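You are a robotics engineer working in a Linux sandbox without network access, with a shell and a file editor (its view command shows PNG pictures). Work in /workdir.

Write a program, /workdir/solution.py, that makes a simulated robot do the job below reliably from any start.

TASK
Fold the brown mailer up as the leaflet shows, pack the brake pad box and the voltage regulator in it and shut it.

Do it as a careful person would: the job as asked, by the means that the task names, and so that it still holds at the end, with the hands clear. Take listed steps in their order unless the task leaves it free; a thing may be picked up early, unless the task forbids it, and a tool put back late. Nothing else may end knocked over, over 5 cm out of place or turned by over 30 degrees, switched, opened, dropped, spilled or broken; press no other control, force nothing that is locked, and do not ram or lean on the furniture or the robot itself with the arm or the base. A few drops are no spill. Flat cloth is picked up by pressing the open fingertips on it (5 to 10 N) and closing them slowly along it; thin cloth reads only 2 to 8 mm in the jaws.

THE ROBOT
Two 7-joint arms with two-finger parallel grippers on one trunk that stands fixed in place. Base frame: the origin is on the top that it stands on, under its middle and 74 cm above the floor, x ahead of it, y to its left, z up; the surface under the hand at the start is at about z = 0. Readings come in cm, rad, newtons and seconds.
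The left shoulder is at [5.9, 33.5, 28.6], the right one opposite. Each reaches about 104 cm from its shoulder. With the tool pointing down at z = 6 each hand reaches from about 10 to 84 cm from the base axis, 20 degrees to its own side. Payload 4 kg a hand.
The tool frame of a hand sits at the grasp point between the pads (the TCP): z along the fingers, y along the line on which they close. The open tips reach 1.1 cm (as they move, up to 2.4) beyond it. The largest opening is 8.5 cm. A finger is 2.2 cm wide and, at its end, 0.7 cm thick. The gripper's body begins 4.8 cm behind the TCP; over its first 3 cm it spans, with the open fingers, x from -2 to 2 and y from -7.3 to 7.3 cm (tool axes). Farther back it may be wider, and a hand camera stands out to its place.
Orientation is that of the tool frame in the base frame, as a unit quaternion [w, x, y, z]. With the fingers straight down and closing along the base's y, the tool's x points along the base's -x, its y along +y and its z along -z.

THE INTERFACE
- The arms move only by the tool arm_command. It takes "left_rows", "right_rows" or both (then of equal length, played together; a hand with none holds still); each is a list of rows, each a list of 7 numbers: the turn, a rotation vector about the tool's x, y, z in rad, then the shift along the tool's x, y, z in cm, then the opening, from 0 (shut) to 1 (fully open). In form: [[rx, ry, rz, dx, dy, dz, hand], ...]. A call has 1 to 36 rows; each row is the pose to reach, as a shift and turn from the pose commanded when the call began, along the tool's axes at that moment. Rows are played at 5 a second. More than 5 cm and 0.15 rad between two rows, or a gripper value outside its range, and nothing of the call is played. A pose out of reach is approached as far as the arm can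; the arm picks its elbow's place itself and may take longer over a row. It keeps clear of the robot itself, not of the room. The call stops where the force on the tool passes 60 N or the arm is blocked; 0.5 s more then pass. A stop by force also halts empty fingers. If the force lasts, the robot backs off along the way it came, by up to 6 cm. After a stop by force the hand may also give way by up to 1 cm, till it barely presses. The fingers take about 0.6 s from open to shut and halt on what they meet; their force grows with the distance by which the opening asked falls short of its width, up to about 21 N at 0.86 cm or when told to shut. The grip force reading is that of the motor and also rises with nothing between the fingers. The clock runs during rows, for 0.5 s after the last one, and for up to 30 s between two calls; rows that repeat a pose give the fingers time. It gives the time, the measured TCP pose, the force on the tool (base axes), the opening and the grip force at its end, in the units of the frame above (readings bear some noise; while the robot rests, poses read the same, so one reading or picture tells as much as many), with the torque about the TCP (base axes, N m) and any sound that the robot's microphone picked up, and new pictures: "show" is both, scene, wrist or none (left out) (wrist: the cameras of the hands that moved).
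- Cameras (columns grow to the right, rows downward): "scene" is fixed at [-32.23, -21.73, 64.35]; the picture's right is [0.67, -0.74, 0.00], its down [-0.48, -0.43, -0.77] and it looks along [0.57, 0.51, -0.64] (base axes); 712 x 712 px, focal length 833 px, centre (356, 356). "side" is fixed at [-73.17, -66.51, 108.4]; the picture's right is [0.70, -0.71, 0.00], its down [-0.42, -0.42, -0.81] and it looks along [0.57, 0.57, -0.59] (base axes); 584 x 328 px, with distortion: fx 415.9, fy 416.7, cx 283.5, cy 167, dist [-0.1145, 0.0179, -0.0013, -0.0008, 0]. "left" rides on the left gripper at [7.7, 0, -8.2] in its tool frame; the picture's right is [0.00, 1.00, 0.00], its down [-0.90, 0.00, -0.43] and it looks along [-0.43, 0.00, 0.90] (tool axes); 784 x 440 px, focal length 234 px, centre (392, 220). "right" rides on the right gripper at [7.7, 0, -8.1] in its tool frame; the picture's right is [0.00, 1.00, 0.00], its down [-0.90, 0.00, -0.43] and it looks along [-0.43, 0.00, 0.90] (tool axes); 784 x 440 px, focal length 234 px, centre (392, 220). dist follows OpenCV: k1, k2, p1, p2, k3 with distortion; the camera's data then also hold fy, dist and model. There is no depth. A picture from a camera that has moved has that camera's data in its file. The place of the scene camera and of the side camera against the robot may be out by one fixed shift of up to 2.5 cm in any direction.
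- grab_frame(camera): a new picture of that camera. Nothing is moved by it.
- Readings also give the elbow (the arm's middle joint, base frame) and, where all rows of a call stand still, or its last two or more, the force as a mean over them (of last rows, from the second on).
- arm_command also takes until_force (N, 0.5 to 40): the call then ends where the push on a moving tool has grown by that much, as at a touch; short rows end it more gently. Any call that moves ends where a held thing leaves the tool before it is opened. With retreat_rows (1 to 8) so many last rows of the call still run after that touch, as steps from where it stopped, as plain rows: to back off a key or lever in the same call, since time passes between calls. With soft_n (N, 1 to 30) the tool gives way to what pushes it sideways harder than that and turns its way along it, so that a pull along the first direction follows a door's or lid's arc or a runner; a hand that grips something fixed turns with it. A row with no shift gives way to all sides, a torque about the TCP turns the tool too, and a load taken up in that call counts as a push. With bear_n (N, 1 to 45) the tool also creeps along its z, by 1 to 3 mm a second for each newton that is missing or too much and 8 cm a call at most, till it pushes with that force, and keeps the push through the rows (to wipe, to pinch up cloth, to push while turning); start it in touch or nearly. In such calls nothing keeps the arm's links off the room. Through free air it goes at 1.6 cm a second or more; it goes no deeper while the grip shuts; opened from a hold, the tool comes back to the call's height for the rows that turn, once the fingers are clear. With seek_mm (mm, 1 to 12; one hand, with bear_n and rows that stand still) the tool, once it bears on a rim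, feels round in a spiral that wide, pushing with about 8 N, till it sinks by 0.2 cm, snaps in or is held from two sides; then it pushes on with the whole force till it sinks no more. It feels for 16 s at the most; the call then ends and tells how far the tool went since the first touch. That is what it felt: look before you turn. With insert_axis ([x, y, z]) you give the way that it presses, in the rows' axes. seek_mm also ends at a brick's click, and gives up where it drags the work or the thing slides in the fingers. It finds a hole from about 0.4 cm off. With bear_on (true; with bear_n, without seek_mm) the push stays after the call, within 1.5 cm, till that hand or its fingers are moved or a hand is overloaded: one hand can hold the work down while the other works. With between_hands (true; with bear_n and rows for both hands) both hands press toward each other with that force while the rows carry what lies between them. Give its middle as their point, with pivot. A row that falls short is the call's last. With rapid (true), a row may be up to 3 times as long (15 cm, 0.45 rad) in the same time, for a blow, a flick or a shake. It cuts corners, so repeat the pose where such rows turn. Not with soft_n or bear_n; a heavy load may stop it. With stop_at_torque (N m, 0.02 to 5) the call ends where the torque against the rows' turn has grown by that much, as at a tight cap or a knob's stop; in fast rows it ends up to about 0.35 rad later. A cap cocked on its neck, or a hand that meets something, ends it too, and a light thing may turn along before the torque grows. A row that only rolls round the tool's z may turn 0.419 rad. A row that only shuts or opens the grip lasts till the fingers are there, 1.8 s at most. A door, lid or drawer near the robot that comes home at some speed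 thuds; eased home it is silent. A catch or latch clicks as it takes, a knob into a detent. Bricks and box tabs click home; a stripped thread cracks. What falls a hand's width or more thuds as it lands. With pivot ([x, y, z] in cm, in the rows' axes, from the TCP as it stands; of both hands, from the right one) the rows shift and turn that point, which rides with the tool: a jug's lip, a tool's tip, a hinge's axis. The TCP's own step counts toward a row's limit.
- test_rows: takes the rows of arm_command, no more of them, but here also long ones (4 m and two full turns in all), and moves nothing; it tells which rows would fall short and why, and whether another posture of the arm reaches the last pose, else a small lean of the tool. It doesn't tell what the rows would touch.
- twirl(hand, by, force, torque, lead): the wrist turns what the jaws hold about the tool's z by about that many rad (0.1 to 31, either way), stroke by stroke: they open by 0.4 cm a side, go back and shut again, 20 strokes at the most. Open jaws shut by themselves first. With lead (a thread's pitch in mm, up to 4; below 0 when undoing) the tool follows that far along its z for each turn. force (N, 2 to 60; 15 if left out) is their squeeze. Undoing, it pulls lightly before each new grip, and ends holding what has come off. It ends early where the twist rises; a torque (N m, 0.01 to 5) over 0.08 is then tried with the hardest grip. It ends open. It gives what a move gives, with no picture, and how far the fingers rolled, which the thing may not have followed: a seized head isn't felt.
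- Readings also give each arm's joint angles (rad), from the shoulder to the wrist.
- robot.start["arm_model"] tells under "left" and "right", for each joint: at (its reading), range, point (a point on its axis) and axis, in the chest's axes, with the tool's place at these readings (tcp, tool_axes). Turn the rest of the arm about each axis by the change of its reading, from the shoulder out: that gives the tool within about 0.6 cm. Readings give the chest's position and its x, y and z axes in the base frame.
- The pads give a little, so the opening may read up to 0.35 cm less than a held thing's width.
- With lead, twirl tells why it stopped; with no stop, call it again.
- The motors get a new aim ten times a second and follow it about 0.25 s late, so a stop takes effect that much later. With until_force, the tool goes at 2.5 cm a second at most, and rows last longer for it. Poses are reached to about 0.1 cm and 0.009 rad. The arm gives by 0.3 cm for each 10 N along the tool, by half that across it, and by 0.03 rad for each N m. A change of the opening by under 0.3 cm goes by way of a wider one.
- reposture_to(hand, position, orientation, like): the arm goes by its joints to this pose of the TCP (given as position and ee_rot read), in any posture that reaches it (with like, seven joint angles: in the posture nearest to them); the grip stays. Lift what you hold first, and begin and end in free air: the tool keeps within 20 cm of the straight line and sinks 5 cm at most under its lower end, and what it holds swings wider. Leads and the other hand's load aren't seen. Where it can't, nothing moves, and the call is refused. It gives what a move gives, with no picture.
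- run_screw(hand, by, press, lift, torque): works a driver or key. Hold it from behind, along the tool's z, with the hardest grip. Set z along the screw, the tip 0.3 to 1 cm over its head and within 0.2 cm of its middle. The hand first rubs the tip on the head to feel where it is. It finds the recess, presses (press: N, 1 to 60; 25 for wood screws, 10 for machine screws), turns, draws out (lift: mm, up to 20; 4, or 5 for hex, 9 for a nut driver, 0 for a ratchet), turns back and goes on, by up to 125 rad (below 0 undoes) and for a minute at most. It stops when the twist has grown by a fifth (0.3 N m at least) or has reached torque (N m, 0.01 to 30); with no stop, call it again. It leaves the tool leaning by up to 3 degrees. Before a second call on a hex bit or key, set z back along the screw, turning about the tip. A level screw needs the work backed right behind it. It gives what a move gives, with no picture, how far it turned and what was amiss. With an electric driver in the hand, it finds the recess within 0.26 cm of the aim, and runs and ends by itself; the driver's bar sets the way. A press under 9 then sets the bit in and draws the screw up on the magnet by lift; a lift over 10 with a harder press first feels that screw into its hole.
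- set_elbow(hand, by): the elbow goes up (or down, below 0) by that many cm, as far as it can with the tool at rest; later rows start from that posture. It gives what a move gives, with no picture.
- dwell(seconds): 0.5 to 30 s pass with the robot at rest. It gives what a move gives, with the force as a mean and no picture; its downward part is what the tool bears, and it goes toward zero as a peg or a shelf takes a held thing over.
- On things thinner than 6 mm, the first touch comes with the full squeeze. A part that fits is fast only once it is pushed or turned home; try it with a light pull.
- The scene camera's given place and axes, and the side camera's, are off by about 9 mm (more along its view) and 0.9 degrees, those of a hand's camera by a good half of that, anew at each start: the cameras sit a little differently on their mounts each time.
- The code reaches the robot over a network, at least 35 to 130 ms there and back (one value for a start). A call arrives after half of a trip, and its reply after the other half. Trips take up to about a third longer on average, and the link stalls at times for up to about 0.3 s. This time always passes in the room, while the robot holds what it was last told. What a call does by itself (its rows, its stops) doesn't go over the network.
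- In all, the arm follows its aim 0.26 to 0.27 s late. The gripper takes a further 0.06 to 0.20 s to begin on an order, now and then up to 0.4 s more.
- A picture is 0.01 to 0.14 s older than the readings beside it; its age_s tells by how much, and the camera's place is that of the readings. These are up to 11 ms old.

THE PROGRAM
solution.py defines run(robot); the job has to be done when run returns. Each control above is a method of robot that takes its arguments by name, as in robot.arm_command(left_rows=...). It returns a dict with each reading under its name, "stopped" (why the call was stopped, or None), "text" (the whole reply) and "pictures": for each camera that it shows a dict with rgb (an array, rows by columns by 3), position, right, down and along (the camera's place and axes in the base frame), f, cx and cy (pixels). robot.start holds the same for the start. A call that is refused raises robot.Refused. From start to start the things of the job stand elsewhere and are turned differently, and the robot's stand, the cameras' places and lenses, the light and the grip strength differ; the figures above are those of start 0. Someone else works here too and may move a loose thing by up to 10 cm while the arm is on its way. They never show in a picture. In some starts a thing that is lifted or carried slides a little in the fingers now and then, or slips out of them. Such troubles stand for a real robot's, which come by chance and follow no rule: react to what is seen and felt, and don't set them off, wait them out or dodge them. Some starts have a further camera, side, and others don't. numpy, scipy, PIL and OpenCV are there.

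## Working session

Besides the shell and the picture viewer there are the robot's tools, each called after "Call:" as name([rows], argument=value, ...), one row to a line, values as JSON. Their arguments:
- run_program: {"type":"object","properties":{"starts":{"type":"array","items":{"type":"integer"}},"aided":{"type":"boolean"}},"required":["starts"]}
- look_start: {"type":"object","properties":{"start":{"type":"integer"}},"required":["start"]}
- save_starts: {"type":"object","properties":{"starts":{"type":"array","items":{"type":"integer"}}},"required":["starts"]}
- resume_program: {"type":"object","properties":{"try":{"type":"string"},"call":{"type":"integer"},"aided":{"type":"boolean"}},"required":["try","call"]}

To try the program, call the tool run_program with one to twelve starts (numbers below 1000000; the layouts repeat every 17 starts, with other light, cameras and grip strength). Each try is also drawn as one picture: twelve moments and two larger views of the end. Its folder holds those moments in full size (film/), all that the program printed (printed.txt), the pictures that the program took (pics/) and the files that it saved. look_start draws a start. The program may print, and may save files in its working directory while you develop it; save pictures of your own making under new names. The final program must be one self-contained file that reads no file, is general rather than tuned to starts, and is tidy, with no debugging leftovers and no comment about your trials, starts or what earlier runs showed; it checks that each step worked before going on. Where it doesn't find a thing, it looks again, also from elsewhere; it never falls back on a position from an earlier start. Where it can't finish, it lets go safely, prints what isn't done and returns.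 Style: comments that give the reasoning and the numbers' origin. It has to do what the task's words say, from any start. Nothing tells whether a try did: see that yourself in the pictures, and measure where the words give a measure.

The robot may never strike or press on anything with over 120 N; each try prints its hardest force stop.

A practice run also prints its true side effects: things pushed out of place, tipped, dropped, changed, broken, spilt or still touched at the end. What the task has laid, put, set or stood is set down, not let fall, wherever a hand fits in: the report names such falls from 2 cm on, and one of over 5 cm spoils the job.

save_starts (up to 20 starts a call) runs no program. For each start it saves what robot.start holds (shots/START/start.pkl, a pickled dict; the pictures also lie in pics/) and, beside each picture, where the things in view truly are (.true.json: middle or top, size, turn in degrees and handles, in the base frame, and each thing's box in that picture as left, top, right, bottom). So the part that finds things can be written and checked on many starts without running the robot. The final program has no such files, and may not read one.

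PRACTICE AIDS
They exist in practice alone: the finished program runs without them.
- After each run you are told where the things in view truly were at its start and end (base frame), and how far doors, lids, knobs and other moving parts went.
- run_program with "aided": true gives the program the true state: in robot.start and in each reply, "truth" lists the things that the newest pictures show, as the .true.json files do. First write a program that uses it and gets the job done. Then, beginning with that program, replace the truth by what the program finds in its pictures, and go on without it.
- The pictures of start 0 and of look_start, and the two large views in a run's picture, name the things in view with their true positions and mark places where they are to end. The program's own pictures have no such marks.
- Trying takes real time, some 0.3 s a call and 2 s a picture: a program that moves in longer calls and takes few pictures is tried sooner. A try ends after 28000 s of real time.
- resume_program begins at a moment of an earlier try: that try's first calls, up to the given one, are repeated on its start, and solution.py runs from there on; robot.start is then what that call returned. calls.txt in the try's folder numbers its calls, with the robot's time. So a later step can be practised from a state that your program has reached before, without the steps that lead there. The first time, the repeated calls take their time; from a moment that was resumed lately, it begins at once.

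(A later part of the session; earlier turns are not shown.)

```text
Trying to roll over the left side wall: the left side wall's tab did not click home
Trying to roll over the left side wall: the left side wall's tab did not click home
Not done: roll over the left side wall; roll over the right side wall; pack the brake pad box; pack the voltage regulator; shut the lid

start 93: the program ran to its end; ended at 1754 s after 641 calls; force stops 0; side effects: none; picture: runs/063_start93/film.png
truly, at the start (base frame, cm): brown mailer middle [9.8, 16.9, 0.2], turned -64.0 degrees; brake pad box middle [31.9, -1.0, 0.9], turned 85.0 degrees; brown mailer inside top [10.1, 17.1, 0.3], turned -64.0 degrees; voltage regulator middle [30.6, 38.1, 0.9], turned -52.0 degrees; mailer leaflet middle [51.5, 20.9, 13.3], turned -81.0 degrees; brown mailer right lid wing middle [28.9, 15.2, 0.2], turned to 0.0 degrees (shut 90.0, open 0.0); brown mailer tuck flap middle [31.5, 27.7, 0.2], turned to -0.0 degrees (shut 90.0, open 0.0); brown mailer right back ear middle [21.8, 10.9, 0.2], turned to 0.0 degrees (shut 90.0, open 0.0); brown mailer lid middle [24.5, 24.2, 0.2], turned to -0.0 degrees (shut 90.0, open 0.0); brown mailer right inner wall middle [18.1, 0.0, 0.2], turned to -0.0 degrees (shut 90.0, open 0.0); brown mailer right wall top middle [16.6, 3.0, 0.2], turned to -0.0 degrees (shut 90.0, open 0.0); red plug middle [23.2, -11.4, 0.7], turned -90.0 degrees; brown mailer right outer wall middle [15.1, 6.2, 0.2], turned to -0.0 degrees (shut 90.0, open 0.0); brown mailer back wall middle [17.2, 20.6, 0.2], turned to -0.0 degrees (shut 90.0, open 0.0); red plug middle [23.2, -16.6, 0.7], turned -90.0 degrees; brown mailer left lid wing middle [20.0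, 33.2, 0.2], turned to 0.0 degrees (shut 90.0, open 0.0)
truly, at the end (base frame, cm): brown mailer middle [25.4, 20.9, 0.2], turned -86.0 degrees; brake pad box middle [24.5, 24.8, 1.2], turned -174.0 degrees; brown mailer inside top [25.8, 20.9, 0.3], turned -86.0 degrees; voltage regulator middle [25.0, 17.6, 1.2], turned -175.0 degrees; brown mailer left wall top middle [24.7, 29.4, 6.4], turned to 92.4 degrees (shut 90.0, open 0.0); red plug middle [23.2, -11.4, 0.7], turned -90.0 degrees; red plug middle [23.2, -16.6, 0.7], turned -90.0 degrees; blue plug middle [23.2, -19.9, 0.7], turned -90.0 degrees; brown mailer left lid wing middle [24.7, 28.1, 4.9], turned to 102.8 degrees (shut 90.0, open 0.0); brown mailer right wall top middle [26.0, 12.4, 6.4], turned to 91.5 degrees (shut 90.0, open 0.0); brown mailer left outer wall middle [24.7, 29.7, 3.3], turned to 89.6 degrees (shut 90.0, open 0.0); brown mailer left inner wall middle [24.8, 29.0, 3.4], turned to 86.9 degrees (shut 90.0, open 0.0); blue plug middle [23.2, -25.1, 0.7], turned -90.0 degrees; brown mailer left front ear middle [21.9, 29.2, 3.2], turned to 89.4 degrees (shut 90.0, open 0.0); brown mailer right lid wing middle [25.8, 13.7, 4.9], turned to 102.8 degrees (shut 90.0, open 0.0); brown mailer right outer wall middle [26.0, 12.1, 3.3], turned to 89.6 degrees (shut 90.0, open 0.0)
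truly, parts that move: brown mailer right lid wing turns from 90 (shut) to 0 (open) degrees: 0 at the start, -0.1 to 172 on the way, 102.8 at the end; brown mailer tuck flap turns from 90 (shut) to 0 (open) degrees: -0 at the start, -28.3 to 100.8 on the way, 96.3 at the end; brown mailer right back ear turns from 90 (shut) to 0 (open) degrees: 0 at the start, -70.1 to 172 on the way, 89.5 at the end; brown mailer lid turns from 90 (shut) to 0 (open) degrees: -0 at the start, -48.5 to 86.3 on the way, 82.3 at the end; brown mailer right inner wall turns from 90 (shut) to 0 (open) degrees: -0 at the start, -0 to 106.7 on the way, 87.8 at the end; brown mailer right wall top turns from 90 (shut) to 0 (open) degrees: -0 at the start, -0 to 94.3 on the way, 91.5 at the end; brown mailer right outer wall turns from 90 (shut) to 0 (open) degrees: -0 at the start, -0 to 90.6 on the way, 89.6 at the end; brown mailer back wall turns from 90 (shut) to 0 (open) degrees: -0 at the start, -0.1 to 161.5 on the way, 90 at the end
Trying to set the brake pad box aside: stopped in row 10 (right hand): the held thing left the tool; the commanded pose is now the measured one
Trying to set the brake pad box aside: stopped in row 14 (right hand): the held thing left the tool; the commanded pose is now the measured one
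Trying to shut the lid: the lid has sprung open
Trying to shut the lid: the lid does not lie flat
Trying to shut the lid: the lid does not lie flat
Not done: shut the lid

start 97: the program ran to its end; ended at 1269 s after 467 calls; force stops 0; side effects: none; picture: runs/063_start97/film.png
truly, at the start (base frame, cm): brown mailer middle [11.5, 16.7, 0.2], turned -113.0 degrees; brake pad box middle [28.8, -4.2, 0.9], turned 29.0 degrees; brown mailer inside top [11.9, 16.5, 0.3], turned -113.0 degrees; voltage regulator middle [33.8, 36.3, 0.9], turned 81.0 degrees; mailer leaflet middle [49.6, 12.8, 13.3], turned -86.0 degrees; brown mailer tuck flap middle [33.9, 7.3, 0.2], turned to -0.0 degrees (shut 90.0, open 0.0); brown mailer lid middle [26.7, 10.3, 0.2], turned to -0.0 degrees (shut 90.0, open 0.0); brown mailer left lid wing middle [30.6, 19.5, 0.2], turned to 0.0 degrees (shut 90.0, open 0.0); brown mailer right lid wing middle [22.8, 1.1, 0.2], turned to 0.0 degrees (shut 90.0, open 0.0); brown mailer back wall middle [19.2, 13.4, 0.2], turned to -0.0 degrees (shut 90.0, open 0.0); red plug middle [23.2, -11.4, 0.7], turned -90.0 degrees; brown mailer left back ear middle [23.2, 23.4, 0.2], turned to 0.0 degrees (shut 90.0, open 0.0); brown mailer right back ear middle [14.9, 3.6, 0.2], turned to 0.0 degrees (shut 90.0, open 0.0); red plug middle [23.2, -16.6, 0.7], turned -90.0 degrees; brown mailer left inner wall middle [18.9, 34.1, 0.2], turned to -0.0 degrees (shut 90.0, open 0.0); blue plug middle [23.2, -19.9, 0.7], turned -90.0 degrees
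truly, at the end (base frame, cm): brown mailer middle [29.2, 19.8, 0.2], turned -95.0 degrees; brake pad box middle [29.1, 23.4, 1.2], turned -3.0 degrees; brown mailer inside top [29.6, 19.7, 0.3], turned -95.0 degrees; voltage regulator middle [27.3, 16.6, 1.2], turned -5.0 degrees; brown mailer left lid wing middle [33.7, 26.7, 11.6], turned to 99.8 degrees (shut 90.0, open 0.0); brown mailer right lid wing middle [32.5, 12.2, 11.6], turned to 101.1 degrees (shut 90.0, open 0.0); brown mailer tuck flap middle [33.5, 19.4, 18.0], turned to 58.8 degrees (shut 90.0, open 0.0); brown mailer left wall top middle [30.0, 28.3, 6.4], turned to 92.1 degrees (shut 90.0, open 0.0); red plug middle [23.2, -11.4, 0.7], turned -90.0 degrees; brown mailer right wall top middle [28.5, 11.3, 6.4], turned to 92.1 degrees (shut 90.0, open 0.0); red plug middle [23.2, -16.6, 0.7], turned -90.0 degrees; blue plug middle [23.2, -19.9, 0.7], turned -90.0 degrees; brown mailer left outer wall middle [30.0, 28.6, 3.3], turned to 89.5 degrees (shut 90.0, open 0.0); brown mailer left back ear middle [33.1, 28.0, 3.4], turned to 89.4 degrees (shut 90.0, open 0.0); brown mailer left inner wall middle [29.9, 27.9, 3.4], turned to 87.2 degrees (shut 90.0, open 0.0); brown mailer right back ear middle [31.7, 11.0, 3.4], turned to 89.4 degrees (shut 90.0, open 0.0)
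truly, parts that move: brown mailer tuck flap turns from 90 (shut) to 0 (open) degrees: -0 at the start, -29.2 to 110.2 on the way, 58.8 at the end; brown mailer lid turns from 90 (shut) to 0 (open) degrees: -0 at the start, -47.7 to 29.7 on the way, 1.1 at the end; brown mailer left lid wing turns from 90 (shut) to 0 (open) degrees: 0 at the start, 0 to 172 on the way, 99.8 at the end; brown mailer right lid wing turns from 90 (shut) to 0 (open) degrees: 0 at the start, -0.1 to 172 on the way, 101.1 at the end; brown mailer back wall turns from 90 (shut) to 0 (open) degrees: -0 at the start, -0 to 162.4 on the way, 84.4 at the end; brown mailer left back ear turns from 90 (shut) to 0 (open) degrees: 0 at the start, -74.1 to 172 on the way, 89.4 at the end; brown mailer right back ear turns from 90 (shut) to 0 (open) degrees: 0 at the start, -74.1 to 172 on the way, 89.4 at the end; brown mailer left inner wall turns from 90 (shut) to 0 (open) degrees: -0 at the start, -0 to 109.9 on the way, 87.2 at the end
Trying to pack the brake pad box: stopped in row 3 (right hand): the held thing left the tool; the commanded pose is now the measured one
Trying to shut the lid: injected
Trying to shut the lid: the fingers have missed the card
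Trying to shut the lid: the brake pad box is not where it was
Not done: shut the lid

start 104: the program ran to its end; ended at 1534 s after 565 calls; force stops 0; side effects: none; picture: runs/063_start104/film.png
truly, at the start (base frame, cm): brown mailer middle [16.2, 53.8, 0.2], turned -85.0 degrees; brake pad box middle [30.5, 28.6, 0.9], turned 98.0 degrees; brown mailer inside top [16.6, 53.8, 0.3], turned -85.0 degrees; voltage regulator middle [29.0, 73.3, 0.9], turned 155.0 degrees; brown mailer left inner wall middle [14.6, 72.6, 0.2], turned to -0.0 degrees (shut 90.0, open 0.0); brown mailer left wall top middle [14.9, 69.2, 0.2], turned to -0.0 degrees (shut 90.0, open 0.0); brown mailer left front ear middle [7.2, 63.8, 0.2], turned to -0.0 degrees (shut 90.0, open 0.0); brown mailer left outer wall middle [15.2, 65.7, 0.2], turned to -0.0 degrees (shut 90.0, open 0.0); brown mailer left back ear middle [23.4, 65.2, 0.2], turned to 0.0 degrees (shut 90.0, open 0.0); blue plug middle [23.2, 4.9, 0.7], turned -90.0 degrees; blue plug middle [23.2, 10.1, 0.7], turned -90.0 degrees; red plug middle [23.2, 13.4, 0.7], turned -90.0 degrees; brown mailer front wall middle [8.0, 53.1, 0.2], turned to 0.0 degrees (shut 90.0, open 0.0); red plug middle [23.2, 18.6, 0.7], turned -90.0 degrees; brown mailer left lid wing middle [31.7, 65.1, 0.2], turned to 0.0 degrees (shut 90.0, open 0.0); wiring chart middle [42.4, -22.0, 13.3], turned -90.0 degrees
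truly, at the end (base frame, cm): brown mailer middle [30.3, 27.0, 0.2], turned -99.0 degrees; brake pad box middle [31.0, 30.4, 1.2], turned 172.0 degrees; brown mailer inside top [30.7, 27.0, 0.3], turned -99.0 degrees; voltage regulator middle [29.6, 23.6, 1.2], turned 171.0 degrees; brown mailer right wall top middle [28.9, 18.6, 6.5], turned to 90.2 degrees (shut 90.0, open 0.0); brown mailer right back ear middle [31.7, 18.2, 3.1], turned to 89.6 degrees (shut 90.0, open 0.0); brown mailer right lid wing middle [29.2, 19.9, 4.0], turned to 101.6 degrees (shut 90.0, open 0.0); brown mailer right outer wall middle [28.8, 18.3, 3.3], turned to 89.6 degrees (shut 90.0, open 0.0); brown mailer right inner wall middle [28.9, 19.0, 3.4], turned to 89.2 degrees (shut 90.0, open 0.0); brown mailer right front ear middle [25.7, 19.1, 3.4], turned to 89.6 degrees (shut 90.0, open 0.0); brown mailer lid middle [30.3, 27.0, 6.2], turned to 91.4 degrees (shut 90.0, open 0.0); blue plug middle [23.2, 10.1, 0.7], turned -90.0 degrees; blue plug middle [23.2, 4.9, 0.7], turned -90.0 degrees; red plug middle [23.0, 13.6, 0.7], turned -88.0 degrees; brown mailer back wall middle [35.3, 26.2, 3.3], turned to 91.2 degrees (shut 90.0, open 0.0); red plug middle [23.1, 18.1, 0.7], turned -94.0 degrees
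truly, parts that move: brown mailer left inner wall turns from 90 (shut) to 0 (open) degrees: -0 at the start, -0 to 110.3 on the way, 87.9 at the end; brown mailer left wall top turns from 90 (shut) to 0 (open) degrees: -0 at the start, -0 to 92.3 on the way, 91.5 at the end; brown mailer left front ear turns from 90 (shut) to 0 (open) degrees: -0 at the start, -76.4 to 172 on the way, 89.5 at the end; brown mailer left outer wall turns from 90 (shut) to 0 (open) degrees: -0 at the start, -0 to 90.7 on the way, 89.6 at the end; brown mailer left back ear turns from 90 (shut) to 0 (open) degrees: 0 at the start, -42.3 to 172 on the way, 89.5 at the end; brown mailer front wall turns from 90 (shut) to 0 (open) degrees: 0 at the start, 0 to 160.8 on the way, 84.7 at the end; brown mailer left lid wing turns from 90 (shut) to 0 (open) degrees: 0 at the start, -0.5 to 172 on the way, 101.6 at the end; brown mailer right lid wing turns from 90 (shut) to 0 (open) degrees: 0 at the start, -0.4 to 172 on the way, 101.6 at the end
Trying to set the brake pad box aside: stopped in row 12 (left hand): the held thing left the tool; the commanded pose is now the measured one
The mailer is folded, packed and shut.

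start 71: the program ran to its end; ended at 1339 s after 493 calls; force stops 0; side effects: none; picture: runs/063_start71/film.png
truly, at the start (base frame, cm): brown mailer middle [14.1, 16.5, 0.2], turned -109.0 degrees; brake pad box middle [20.5, -4.3, 0.9], turned 72.0 degrees; brown mailer inside top [14.5, 16.4, 0.3], turned -109.0 degrees; voltage regulator middle [40.7, 39.0, 0.9], turned 47.0 degrees; mailer leaflet middle [53.5, 8.3, 13.3], turned -87.0 degrees; brown mailer tuck flap middle [37.0, 8.7, 0.2], turned to -0.0 degrees (shut 90.0, open 0.0); brown mailer lid middle [29.7, 11.2, 0.2], turned to -0.0 degrees (shut 90.0, open 0.0); brown mailer right lid wing middle [26.4, 1.8, 0.2], turned to 0.0 degrees (shut 90.0, open 0.0); brown mailer left lid wing middle [32.9, 20.7, 0.2], turned to 0.0 degrees (shut 90.0, open 0.0); brown mailer back wall middle [22.0, 13.8, 0.2], turned to -0.0 degrees (shut 90.0, open 0.0); brown mailer right back ear middle [18.3, 3.7, 0.2], turned to 0.0 degrees (shut 90.0, open 0.0); brown mailer left back ear middle [25.3, 24.1, 0.2], turned to 0.0 degrees (shut 90.0, open 0.0); red plug middle [23.2, -11.4, 0.7], turned -90.0 degrees; red plug middle [23.2, -16.6, 0.7], turned -90.0 degrees; brown mailer right outer wall middle [10.2, 5.2, 0.2], turned to -0.0 degrees (shut 90.0, open 0.0); brown mailer left outer wall middle [18.0, 27.9, 0.2], turned to -0.0 degrees (shut 90.0, open 0.0)
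truly, at the end (base frame, cm): brown mailer middle [24.2, 19.2, 0.2], turned -89.0 degrees; brake pad box middle [24.5, 22.7, 1.2], turned -179.0 degrees; brown mailer inside top [24.6, 19.3, 0.3], turned -89.0 degrees; voltage regulator middle [25.6, 15.7, 1.2], turned 1.0 degrees; red plug middle [23.2, -11.4, 0.7], turned -90.0 degrees; red plug middle [23.2, -16.6, 0.7], turned -90.0 degrees; brown mailer right wall top middle [24.3, 10.7, 6.4], turned to 91.4 degrees (shut 90.0, open 0.0); brown mailer left wall top middle [24.0, 27.8, 6.4], turned to 92.6 degrees (shut 90.0, open 0.0); blue plug middle [23.2, -19.9, 0.7], turned -90.0 degrees; mailer leaflet middle [53.5, 8.3, 13.3], turned -87.0 degrees; brown mailer left back ear middle [26.9, 27.8, 3.1], turned to 89.5 degrees (shut 90.0, open 0.0); brown mailer right back ear middle [27.1, 10.8, 3.1], turned to 89.5 degrees (shut 90.0, open 0.0); blue plug middle [23.2, -25.1, 0.7], turned -90.0 degrees; brown mailer right outer wall middle [24.3, 10.4, 3.3], turned to 89.6 degrees (shut 90.0, open 0.0); brown mailer left outer wall middle [24.0, 28.1, 3.3], turned to 89.6 degrees (shut 90.0, open 0.0); brown mailer right inner wall middle [24.3, 11.1, 3.4], turned to 88.0 degrees (shut 90.0, open 0.0)
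truly, parts that move: brown mailer tuck flap turns from 90 (shut) to 0 (open) degrees: -0 at the start, -29.1 to 110.9 on the way, 88 at the end; brown mailer lid turns from 90 (shut) to 0 (open) degrees: -0 at the start, -46 to 91.5 on the way, 91.4 at the end; brown mailer right lid wing turns from 90 (shut) to 0 (open) degrees: 0 at the start, -0.2 to 172 on the way, 101.2 at the end; brown mailer left lid wing turns from 90 (shut) to 0 (open) degrees: 0 at the start, 0 to 172 on the way, 101.4 at the end; brown mailer back wall turns from 90 (shut) to 0 (open) degrees: -0 at the start, -0.1 to 158.6 on the way, 91.2 at the end; brown mailer right back ear turns from 90 (shut) to 0 (open) degrees: 0 at the start, -59.9 to 172 on the way, 89.5 at the end; brown mailer left back ear turns from 90 (shut) to 0 (open) degrees: 0 at the start, -59.9 to 172 on the way, 89.5 at the end; brown mailer right outer wall turns from 90 (shut) to 0 (open) degrees: -0 at the start, -0 to 90.7 on the way, 89.6 at the end
Trying to roll over the right side wall: the right side wall's tab did not click home
The mailer is folded, packed and shut.

start 72: the program ran to its end; ended at 1383 s after 508 calls; force stops 0; side effects: none; picture: runs/063_start72/film.png
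truly, at the start (base frame, cm): brown mailer middle [9.7, 16.7, 0.2], turned -92.0 degrees; brake pad box middle [33.2, -3.6, 0.9], turned -15.0 degrees; brown mailer inside top [10.1, 16.7, 0.3], turned -92.0 degrees; voltage regulator middle [19.3, 44.9, 0.9], turned 132.0 degrees; mailer leaflet middle [51.4, 15.0, 13.3], turned -85.0 degrees; brown mailer right lid wing middle [25.8, 6.2, 0.2], turned to 0.0 degrees (shut 90.0, open 0.0); brown mailer tuck flap middle [33.9, 16.0, 0.2], turned to -0.0 degrees (shut 90.0, open 0.0); red plug middle [23.2, -6.4, 0.7], turned -90.0 degrees; red plug middle [23.2, -11.6, 0.7], turned -90.0 degrees; brown mailer lid middle [26.1, 16.2, 0.2], turned to -0.0 degrees (shut 90.0, open 0.0); brown mailer right back ear middle [17.5, 5.7, 0.2], turned to 0.0 degrees (shut 90.0, open 0.0); blue plug middle [23.2, -14.9, 0.7], turned -90.0 degrees; brown mailer back wall middle [18.0, 16.4, 0.2], turned to -0.0 degrees (shut 90.0, open 0.0); blue plug middle [23.2, -20.1, 0.7], turned -90.0 degrees; work lamp middle [-16.1, 116.4, 28.3], turned -77.0 degrees; brown mailer left lid wing middle [26.4, 26.2, 0.2], turned to 0.0 degrees (shut 90.0, open 0.0)
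truly, at the end (base frame, cm): brown mailer middle [24.3, 19.2, 0.2], turned -90.0 degrees; brake pad box middle [24.6, 23.0, 1.2], turned 1.0 degrees; brown mailer inside top [24.7, 19.2, 0.3], turned -90.0 degrees; voltage regulator middle [25.6, 15.7, 1.2], turned 0.0 degrees; red plug middle [23.2, -11.6, 0.7], turned -90.0 degrees; red plug middle [23.2, -6.4, 0.7], turned -90.0 degrees; blue plug middle [23.2, -14.9, 0.7], turned -90.0 degrees; brown mailer right wall top middle [24.3, 10.7, 6.4], turned to 93.0 degrees (shut 90.0, open 0.0); brown mailer left wall top middle [24.3, 27.7, 6.4], turned to 93.3 degrees (shut 90.0, open 0.0); blue plug middle [23.2, -20.1, 0.7], turned -90.0 degrees; brown mailer left back ear middle [27.1, 27.7, 3.1], turned to 89.5 degrees (shut 90.0, open 0.0); brown mailer right back ear middle [27.1, 10.7, 3.1], turned to 89.5 degrees (shut 90.0, open 0.0); brown mailer right outer wall middle [24.3, 10.3, 3.3], turned to 89.6 degrees (shut 90.0, open 0.0); brown mailer left outer wall middle [24.3, 28.0, 3.3], turned to 89.6 degrees (shut 90.0, open 0.0); brown mailer left lid wing middle [24.4, 26.7, 3.9], turned to 93.5 degrees (shut 90.0, open 0.0); brown mailer right inner wall middle [24.3, 11.0, 3.4], turned to 86.3 degrees (shut 90.0, open 0.0)
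truly, parts that move: brown mailer right lid wing turns from 90 (shut) to 0 (open) degrees: 0 at the start, -0.1 to 172 on the way, 101.4 at the end; brown mailer tuck flap turns from 90 (shut) to 0 (open) degrees: -0 at the start, -29.3 to 108.6 on the way, 88 at the end; brown mailer lid turns from 90 (shut) to 0 (open) degrees: -0 at the start, -47.3 to 91.5 on the way, 91.4 at the end; brown mailer right back ear turns from 90 (shut) to 0 (open) degrees: 0 at the start, -71.2 to 172 on the way, 89.5 at the end; brown mailer back wall turns from 90 (shut) to 0 (open) degrees: -0 at the start, -0.1 to 161.9 on the way, 91.2 at the end; brown mailer left lid wing turns from 90 (shut) to 0 (open) degrees: 0 at the start, -0.3 to 172 on the way, 93.5 at the end; brown mailer left back ear turns from 90 (shut) to 0 (open) degrees: 0 at the start, -71.2 to 172 on the way, 89.5 at the end; brown mailer left inner wall turns from 90 (shut) to 0 (open) degrees: -0 at the start, -0 to 110 on the way, 86.1 at the end
Trying to pack the voltage regulator: something is in the way of the hand
The mailer is folded, packed and shut.

start 73: the program ran to its end; ended at 1233 s after 440 calls; force stops 0; side effects: none; picture: runs/063_start73/film.png
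truly, at the start (base frame, cm): brown mailer middle [5.5, 18.0, 0.2], turned -87.0 degrees; brake pad box middle [22.5, -6.2, 0.9], turned 5.0 degrees; brown mailer inside top [5.9, 18.0, 0.3], turned -87.0 degrees; voltage regulator middle [23.1, 37.2, 0.9], turned -102.0 degrees; mailer leaflet middle [51.0, 17.9, 13.3], turned -86.0 degrees; brown mailer right lid wing middle [22.4, 8.8, 0.2], turned to 0.0 degrees (shut 90.0, open 0.0); brown mailer tuck flap middle [29.7, 19.1, 0.2], turned to -0.0 degrees (shut 90.0, open 0.0); red plug middle [23.2, -11.4, 0.7], turned -90.0 degrees; brown mailer left lid wing middle [21.5, 28.7, 0.2], turned to 0.0 degrees (shut 90.0, open 0.0); brown mailer lid middle [22.0, 18.8, 0.2], turned to -0.0 degrees (shut 90.0, open 0.0); red plug middle [23.2, -16.6, 0.7], turned -90.0 degrees; brown mailer right back ear middle [14.2, 7.6, 0.2], turned to 0.0 degrees (shut 90.0, open 0.0); blue plug middle [23.2, -19.9, 0.7], turned -90.0 degrees; brown mailer back wall middle [13.9, 18.4, 0.2], turned to -0.0 degrees (shut 90.0, open 0.0); brown mailer left back ear middle [13.2, 29.1, 0.2], turned to 0.0 degrees (shut 90.0, open 0.0); blue plug middle [23.2, -25.1, 0.7], turned -90.0 degrees
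truly, at the end (base frame, cm): brown mailer middle [24.4, 19.3, 0.2], turned -90.0 degrees; brake pad box middle [24.7, 22.9, 1.2], turned 0.0 degrees; brown mailer inside top [24.8, 19.3, 0.3], turned -90.0 degrees; voltage regulator middle [24.3, 15.5, 1.2], turned -180.0 degrees; red plug middle [23.2, -11.4, 0.7], turned -90.0 degrees; red plug middle [23.2, -16.6, 0.7], turned -90.0 degrees; brown mailer right wall top middle [24.4, 10.8, 6.4], turned to 92.9 degrees (shut 90.0, open 0.0); brown mailer left wall top middle [24.3, 27.8, 6.4], turned to 93.0 degrees (shut 90.0, open 0.0); blue plug middle [23.2, -19.9, 0.7], turned -90.0 degrees; brown mailer right back ear middle [27.2, 10.8, 3.1], turned to 89.5 degrees (shut 90.0, open 0.0); brown mailer left back ear middle [27.2, 27.8, 3.1], turned to 89.5 degrees (shut 90.0, open 0.0); blue plug middle [23.2, -25.1, 0.7], turned -90.0 degrees; brown mailer right outer wall middle [24.4, 10.5, 3.3], turned to 89.6 degrees (shut 90.0, open 0.0); brown mailer left outer wall middle [24.3, 28.2, 3.3], turned to 89.6 degrees (shut 90.0, open 0.0); brown mailer right lid wing middle [24.5, 11.8, 3.9], turned to 94.7 degrees (shut 90.0, open 0.0); brown mailer right inner wall middle [24.4, 11.2, 3.4], turned to 86.4 degrees (shut 90.0, open 0.0)
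truly, parts that move: brown mailer right lid wing turns from 90 (shut) to 0 (open) degrees: 0 at the start, 0 to 172 on the way, 94.7 at the end; brown mailer tuck flap turns from 90 (shut) to 0 (open) degrees: -0 at the start, -29 to 109.4 on the way, 88 at the end; brown mailer left lid wing turns from 90 (shut) to 0 (open) degrees: 0 at the start, -0.1 to 172 on the way, 101.4 at the end; brown mailer lid turns from 90 (shut) to 0 (open) degrees: -0 at the start, -48.2 to 91.5 on the way, 91.4 at the end; brown mailer right back ear turns from 90 (shut) to 0 (open) degrees: 0 at the start, -66.5 to 172 on the way, 89.5 at the end; brown mailer back wall turns from 90 (shut) to 0 (open) degrees: -0 at the start, -0.1 to 160.5 on the way, 91.2 at the end; brown mailer left back ear turns from 90 (shut) to 0 (open) degrees: 0 at the start, -66.5 to 172 on the way, 89.5 at the end; brown mailer right inner wall turns from 90 (shut) to 0 (open) degrees: -0 at the start, -0 to 109.5 on the way, 86.4 at the end
The mailer is folded, packed and shut.

start 74: the program ran to its end; ended at 1262 s after 461 calls; force stops 0; side effects: none; picture: runs/063_start74/film.png
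truly, at the start (base frame, cm): brown mailer middle [12.8, 15.7, 0.2], turned -85.0 degrees; brake pad box middle [31.0, -2.2, 0.9], turned -40.0 degrees; brown mailer inside top [13.2, 15.7, 0.3], turned -85.0 degrees; voltage regulator middle [18.7, 42.0, 0.9], turned 27.0 degrees; mailer leaflet middle [51.2, 18.5, 13.3], turned -87.0 degrees; brown mailer right lid wing middle [30.0, 7.0, 0.2], turned to 0.0 degrees (shut 90.0, open 0.0); brown mailer tuck flap middle [37.0, 17.6, 0.2], turned to -0.0 degrees (shut 90.0, open 0.0); brown mailer lid middle [29.2, 17.0, 0.2], turned to -0.0 degrees (shut 90.0, open 0.0); brown mailer right back ear middle [21.8, 5.6, 0.2], turned to 0.0 degrees (shut 90.0, open 0.0); brown mailer back wall middle [21.1, 16.4, 0.2], turned to -0.0 degrees (shut 90.0, open 0.0); brown mailer left lid wing middle [28.4, 27.0, 0.2], turned to 0.0 degrees (shut 90.0, open 0.0); red plug middle [23.2, -11.4, 0.7], turned -90.0 degrees; brown mailer right outer wall middle [13.8, 3.7, 0.2], turned to -0.0 degrees (shut 90.0, open 0.0); brown mailer right wall top middle [14.1, 0.3, 0.2], turned to -0.0 degrees (shut 90.0, open 0.0); brown mailer right inner wall middle [14.3, -3.1, 0.2], turned to -0.0 degrees (shut 90.0, open 0.0); brown mailer left back ear middle [20.1, 27.1, 0.2], turned to 0.0 degrees (shut 90.0, open 0.0)
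truly, at the end (base frame, cm): brown mailer middle [25.0, 19.0, 0.2], turned -90.0 degrees; brake pad box middle [25.2, 22.7, 1.2], turned -1.0 degrees; brown mailer inside top [25.4, 19.0, 0.3], turned -90.0 degrees; voltage regulator middle [26.1, 15.8, 1.2], turned 0.0 degrees; red plug middle [23.2, -11.4, 0.7], turned -90.0 degrees; red plug middle [23.2, -16.6, 0.7], turned -90.0 degrees; brown mailer right wall top middle [25.0, 10.5, 6.4], turned to 93.2 degrees (shut 90.0, open 0.0); brown mailer left wall top middle [24.9, 27.5, 6.4], turned to 94.1 degrees (shut 90.0, open 0.0); blue plug middle [23.2, -19.9, 0.7], turned -90.0 degrees; brown mailer right back ear middle [27.8, 10.5, 3.1], turned to 89.5 degrees (shut 90.0, open 0.0); brown mailer right outer wall middle [25.0, 10.2, 3.3], turned to 89.6 degrees (shut 90.0, open 0.0); brown mailer left back ear middle [27.8, 27.5, 3.1], turned to 89.5 degrees (shut 90.0, open 0.0); blue plug middle [23.2, -25.1, 0.7], turned -90.0 degrees; brown mailer left outer wall middle [24.9, 27.9, 3.3], turned to 89.6 degrees (shut 90.0, open 0.0); brown mailer right inner wall middle [25.0, 10.9, 3.4], turned to 86.2 degrees (shut 90.0, open 0.0); brown mailer right lid wing middle [25.1, 11.8, 4.0], turned to 101.3 degrees (shut 90.0, open 0.0)
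truly, parts that move: brown mailer right lid wing turns from 90 (shut) to 0 (open) degrees: 0 at the start, -0.1 to 172 on the way, 101.3 at the end; brown mailer tuck flap turns from 90 (shut) to 0 (open) degrees: -0 at the start, -28.8 to 108.3 on the way, 88 at the end; brown mailer lid turns from 90 (shut) to 0 (open) degrees: -0 at the start, -46.3 to 91.5 on the way, 91.4 at the end; brown mailer right back ear turns from 90 (shut) to 0 (open) degrees: 0 at the start, -60.7 to 172 on the way, 89.5 at the end; brown mailer back wall turns from 90 (shut) to 0 (open) degrees: -0 at the start, -0.1 to 158.8 on the way, 91.2 at the end; brown mailer left lid wing turns from 90 (shut) to 0 (open) degrees: 0 at the start, -0.3 to 172 on the way, 94 at the end; brown mailer right outer wall turns from 90 (shut) to 0 (open) degrees: -0 at the start, -0 to 90.7 on the way, 89.6 at the end; brown mailer right wall top turns from 90 (shut) to 0 (open) degrees: -0 at the start, -0 to 94.9 on the way, 93.2 at the end
The mailer is folded, packed and shut.

start 75: the program ran to its end; ended at 1260 s after 459 calls; force stops 0; side effects: none; picture: runs/063_start75/film.png
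truly, at the start (base frame, cm): brown mailer middle [9.0, 14.6, 0.2], turned -91.0 degrees; brake pad box middle [27.0, -3.2, 0.9], turned -22.0 degrees; brown mailer inside top [9.4, 14.6, 0.3], turned -91.0 degrees; voltage regulator middle [26.6, 44.3, 0.9], turned 151.0 degrees; mailer leaflet middle [50.0, 21.8, 13.3], turned -89.0 degrees; brown mailer tuck flap middle [33.2, 14.2, 0.2], turned to -0.0 degrees (shut 90.0, open 0.0); brown mailer right lid wing middle [25.3, 4.3, 0.2], turned to 0.0 degrees (shut 90.0, open 0.0); brown mailer lid middle [25.5, 14.3, 0.2], turned to -0.0 degrees (shut 90.0, open 0.0); brown mailer right back ear middle [17.0, 3.7, 0.2], turned to 0.0 degrees (shut 90.0, open 0.0); brown mailer left lid wing middle [25.6, 24.3, 0.2], turned to 0.0 degrees (shut 90.0, open 0.0); brown mailer back wall middle [17.3, 14.5, 0.2], turned to -0.0 degrees (shut 90.0, open 0.0); red plug middle [23.2, -11.4, 0.7], turned -90.0 degrees; red plug middle [23.2, -16.6, 0.7], turned -90.0 degrees; brown mailer left back ear middle [17.4, 25.2, 0.2], turned to 0.0 degrees (shut 90.0, open 0.0); brown mailer right outer wall middle [8.8, 2.6, 0.2], turned to -0.0 degrees (shut 90.0, open 0.0); blue plug middle [23.2, -19.9, 0.7], turned -90.0 degrees
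truly, at the end (base frame, cm): brown mailer middle [24.3, 19.3, 0.2], turned -90.0 degrees; brake pad box middle [24.7, 23.0, 1.2], turned 2.0 degrees; brown mailer inside top [24.7, 19.3, 0.3], turned -90.0 degrees; voltage regulator middle [24.8, 15.8, 1.2], turned 180.0 degrees; red plug middle [23.2, -11.4, 0.7], turned -90.0 degrees; red plug middle [23.2, -16.6, 0.7], turned -90.0 degrees; brown mailer right wall top middle [24.4, 10.8, 6.4], turned to 93.0 degrees (shut 90.0, open 0.0); brown mailer left wall top middle [24.3, 27.8, 6.4], turned to 93.8 degrees (shut 90.0, open 0.0); blue plug middle [23.2, -19.9, 0.7], turned -90.0 degrees; brown mailer left back ear middle [27.1, 27.9, 3.1], turned to 89.5 degrees (shut 90.0, open 0.0); brown mailer right back ear middle [27.2, 10.8, 3.1], turned to 89.5 degrees (shut 90.0, open 0.0); blue plug middle [23.2, -25.1, 0.7], turned -90.0 degrees; brown mailer right outer wall middle [24.4, 10.5, 3.3], turned to 89.6 degrees (shut 90.0, open 0.0); brown mailer left outer wall middle [24.3, 28.2, 3.3], turned to 89.6 degrees (shut 90.0, open 0.0); brown mailer left lid wing middle [24.5, 26.8, 3.9], turned to 94.5 degrees (shut 90.0, open 0.0); brown mailer right inner wall middle [24.4, 11.2, 3.4], turned to 86.4 degrees (shut 90.0, open 0.0)
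truly, parts that move: brown mailer tuck flap turns from 90 (shut) to 0 (open) degrees: -0 at the start, -28.5 to 109.1 on the way, 88 at the end; brown mailer right lid wing turns from 90 (shut) to 0 (open) degrees: 0 at the start, 0 to 172 on the way, 101.4 at the end; brown mailer lid turns from 90 (shut) to 0 (open) degrees: -0 at the start, -46.3 to 91.5 on the way, 91.4 at the end; brown mailer right back ear turns from 90 (shut) to 0 (open) degrees: 0 at the start, -60.5 to 172 on the way, 89.5 at the end; brown mailer left lid wing turns from 90 (shut) to 0 (open) degrees: 0 at the start, -0.3 to 172 on the way, 94.5 at the end; brown mailer back wall turns from 90 (shut) to 0 (open) degrees: -0 at the start, -0.1 to 159 on the way, 91.2 at the end; brown mailer left back ear turns from 90 (shut) to 0 (open) degrees: 0 at the start, -60.5 to 172 on the way, 89.5 at the end; brown mailer right outer wall turns from 90 (shut) to 0 (open) degrees: -0 at the start, -0 to 90.5 on the way, 89.6 at the end
The mailer is folded, packed and shut.

start 77: the program ran to its end; ended at 1256 s after 459 calls; force stops 0; side effects: none; picture: runs/063_start77/film.png
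truly, at the start (base frame, cm): brown mailer middle [12.9, 14.8, 0.2], turned -90.0 degrees; brake pad box middle [31.0, -4.5, 0.9], turned -25.0 degrees; brown mailer inside top [13.3, 14.8, 0.3], turned -90.0 degrees; voltage regulator middle [25.4, 40.0, 0.9], turned -47.0 degrees; mailer leaflet middle [50.4, 16.1, 13.3], turned -87.0 degrees; brown mailer right lid wing middle [29.3, 4.7, 0.2], turned to 0.0 degrees (shut 90.0, open 0.0); brown mailer tuck flap middle [37.1, 14.7, 0.2], turned to -0.0 degrees (shut 90.0, open 0.0); brown mailer lid middle [29.4, 14.7, 0.2], turned to -0.0 degrees (shut 90.0, open 0.0); brown mailer right back ear middle [21.1, 4.0, 0.2], turned to 0.0 degrees (shut 90.0, open 0.0); brown mailer back wall middle [21.3, 14.8, 0.2], turned to -0.0 degrees (shut 90.0, open 0.0); red plug middle [23.2, -11.4, 0.7], turned -90.0 degrees; brown mailer left lid wing middle [29.4, 24.7, 0.2], turned to 0.0 degrees (shut 90.0, open 0.0); red plug middle [23.2, -16.6, 0.7], turned -90.0 degrees; brown mailer right outer wall middle [12.9, 2.8, 0.2], turned to -0.0 degrees (shut 90.0, open 0.0); brown mailer right wall top middle [12.9, -0.7, 0.2], turned to -0.0 degrees (shut 90.0, open 0.0); brown mailer right inner wall middle [12.9, -4.1, 0.2], turned to -0.0 degrees (shut 90.0, open 0.0)
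truly, at the end (base frame, cm): brown mailer middle [24.8, 18.9, 0.2], turned -90.0 degrees; brake pad box middle [25.3, 22.4, 1.2], turned 0.0 degrees; brown mailer inside top [25.2, 18.9, 0.3], turned -90.0 degrees; voltage regulator middle [26.2, 15.5, 1.2], turned 0.0 degrees; red plug middle [23.2, -11.4, 0.7], turned -90.0 degrees; red plug middle [23.2, -16.6, 0.7], turned -90.0 degrees; brown mailer right wall top middle [24.8, 10.4, 6.4], turned to 93.4 degrees (shut 90.0, open 0.0); brown mailer left wall top middle [24.7, 27.5, 6.4], turned to 93.1 degrees (shut 90.0, open 0.0); blue plug middle [23.2, -19.9, 0.7], turned -90.0 degrees; brown mailer right back ear middle [27.6, 10.4, 3.1], turned to 89.5 degrees (shut 90.0, open 0.0); brown mailer left back ear middle [27.5, 27.5, 3.1], turned to 89.5 degrees (shut 90.0, open 0.0); brown mailer right outer wall middle [24.8, 10.1, 3.3], turned to 89.6 degrees (shut 90.0, open 0.0); blue plug middle [23.2, -25.1, 0.7], turned -90.0 degrees; brown mailer left outer wall middle [24.7, 27.8, 3.3], turned to 89.6 degrees (shut 90.0, open 0.0); brown mailer right inner wall middle [24.8, 10.8, 3.3], turned to 85.9 degrees (shut 90.0, open 0.0); brown mailer right lid wing middle [24.9, 11.7, 4.0], turned to 101.3 degrees (shut 90.0, open 0.0)
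truly, parts that move: brown mailer right lid wing turns from 90 (shut) to 0 (open) degrees: 0 at the start, -0.2 to 172 on the way, 101.3 at the end; brown mailer tuck flap turns from 90 (shut) to 0 (open) degrees: -0 at the start, -28.7 to 110.3 on the way, 88 at the end; brown mailer lid turns from 90 (shut) to 0 (open) degrees: -0 at the start, -46.7 to 91.5 on the way, 91.4 at the end; brown mailer right back ear turns from 90 (shut) to 0 (open) degrees: 0 at the start, -61.2 to 172 on the way, 89.5 at the end; brown mailer back wall turns from 90 (shut) to 0 (open) degrees: -0 at the start, -0.1 to 159 on the way, 91.2 at the end; brown mailer left lid wing turns from 90 (shut) to 0 (open) degrees: 0 at the start, 0 to 172 on the way, 93.6 at the end; brown mailer right outer wall turns from 90 (shut) to 0 (open) degrees: -0 at the start, -0 to 90.7 on the way, 89.6 at the end; brown mailer right wall top turns from 90 (shut) to 0 (open) degrees: -0 at the start, -0 to 95.8 on the way, 93.4 at the end
The mailer is folded, packed and shut.
```

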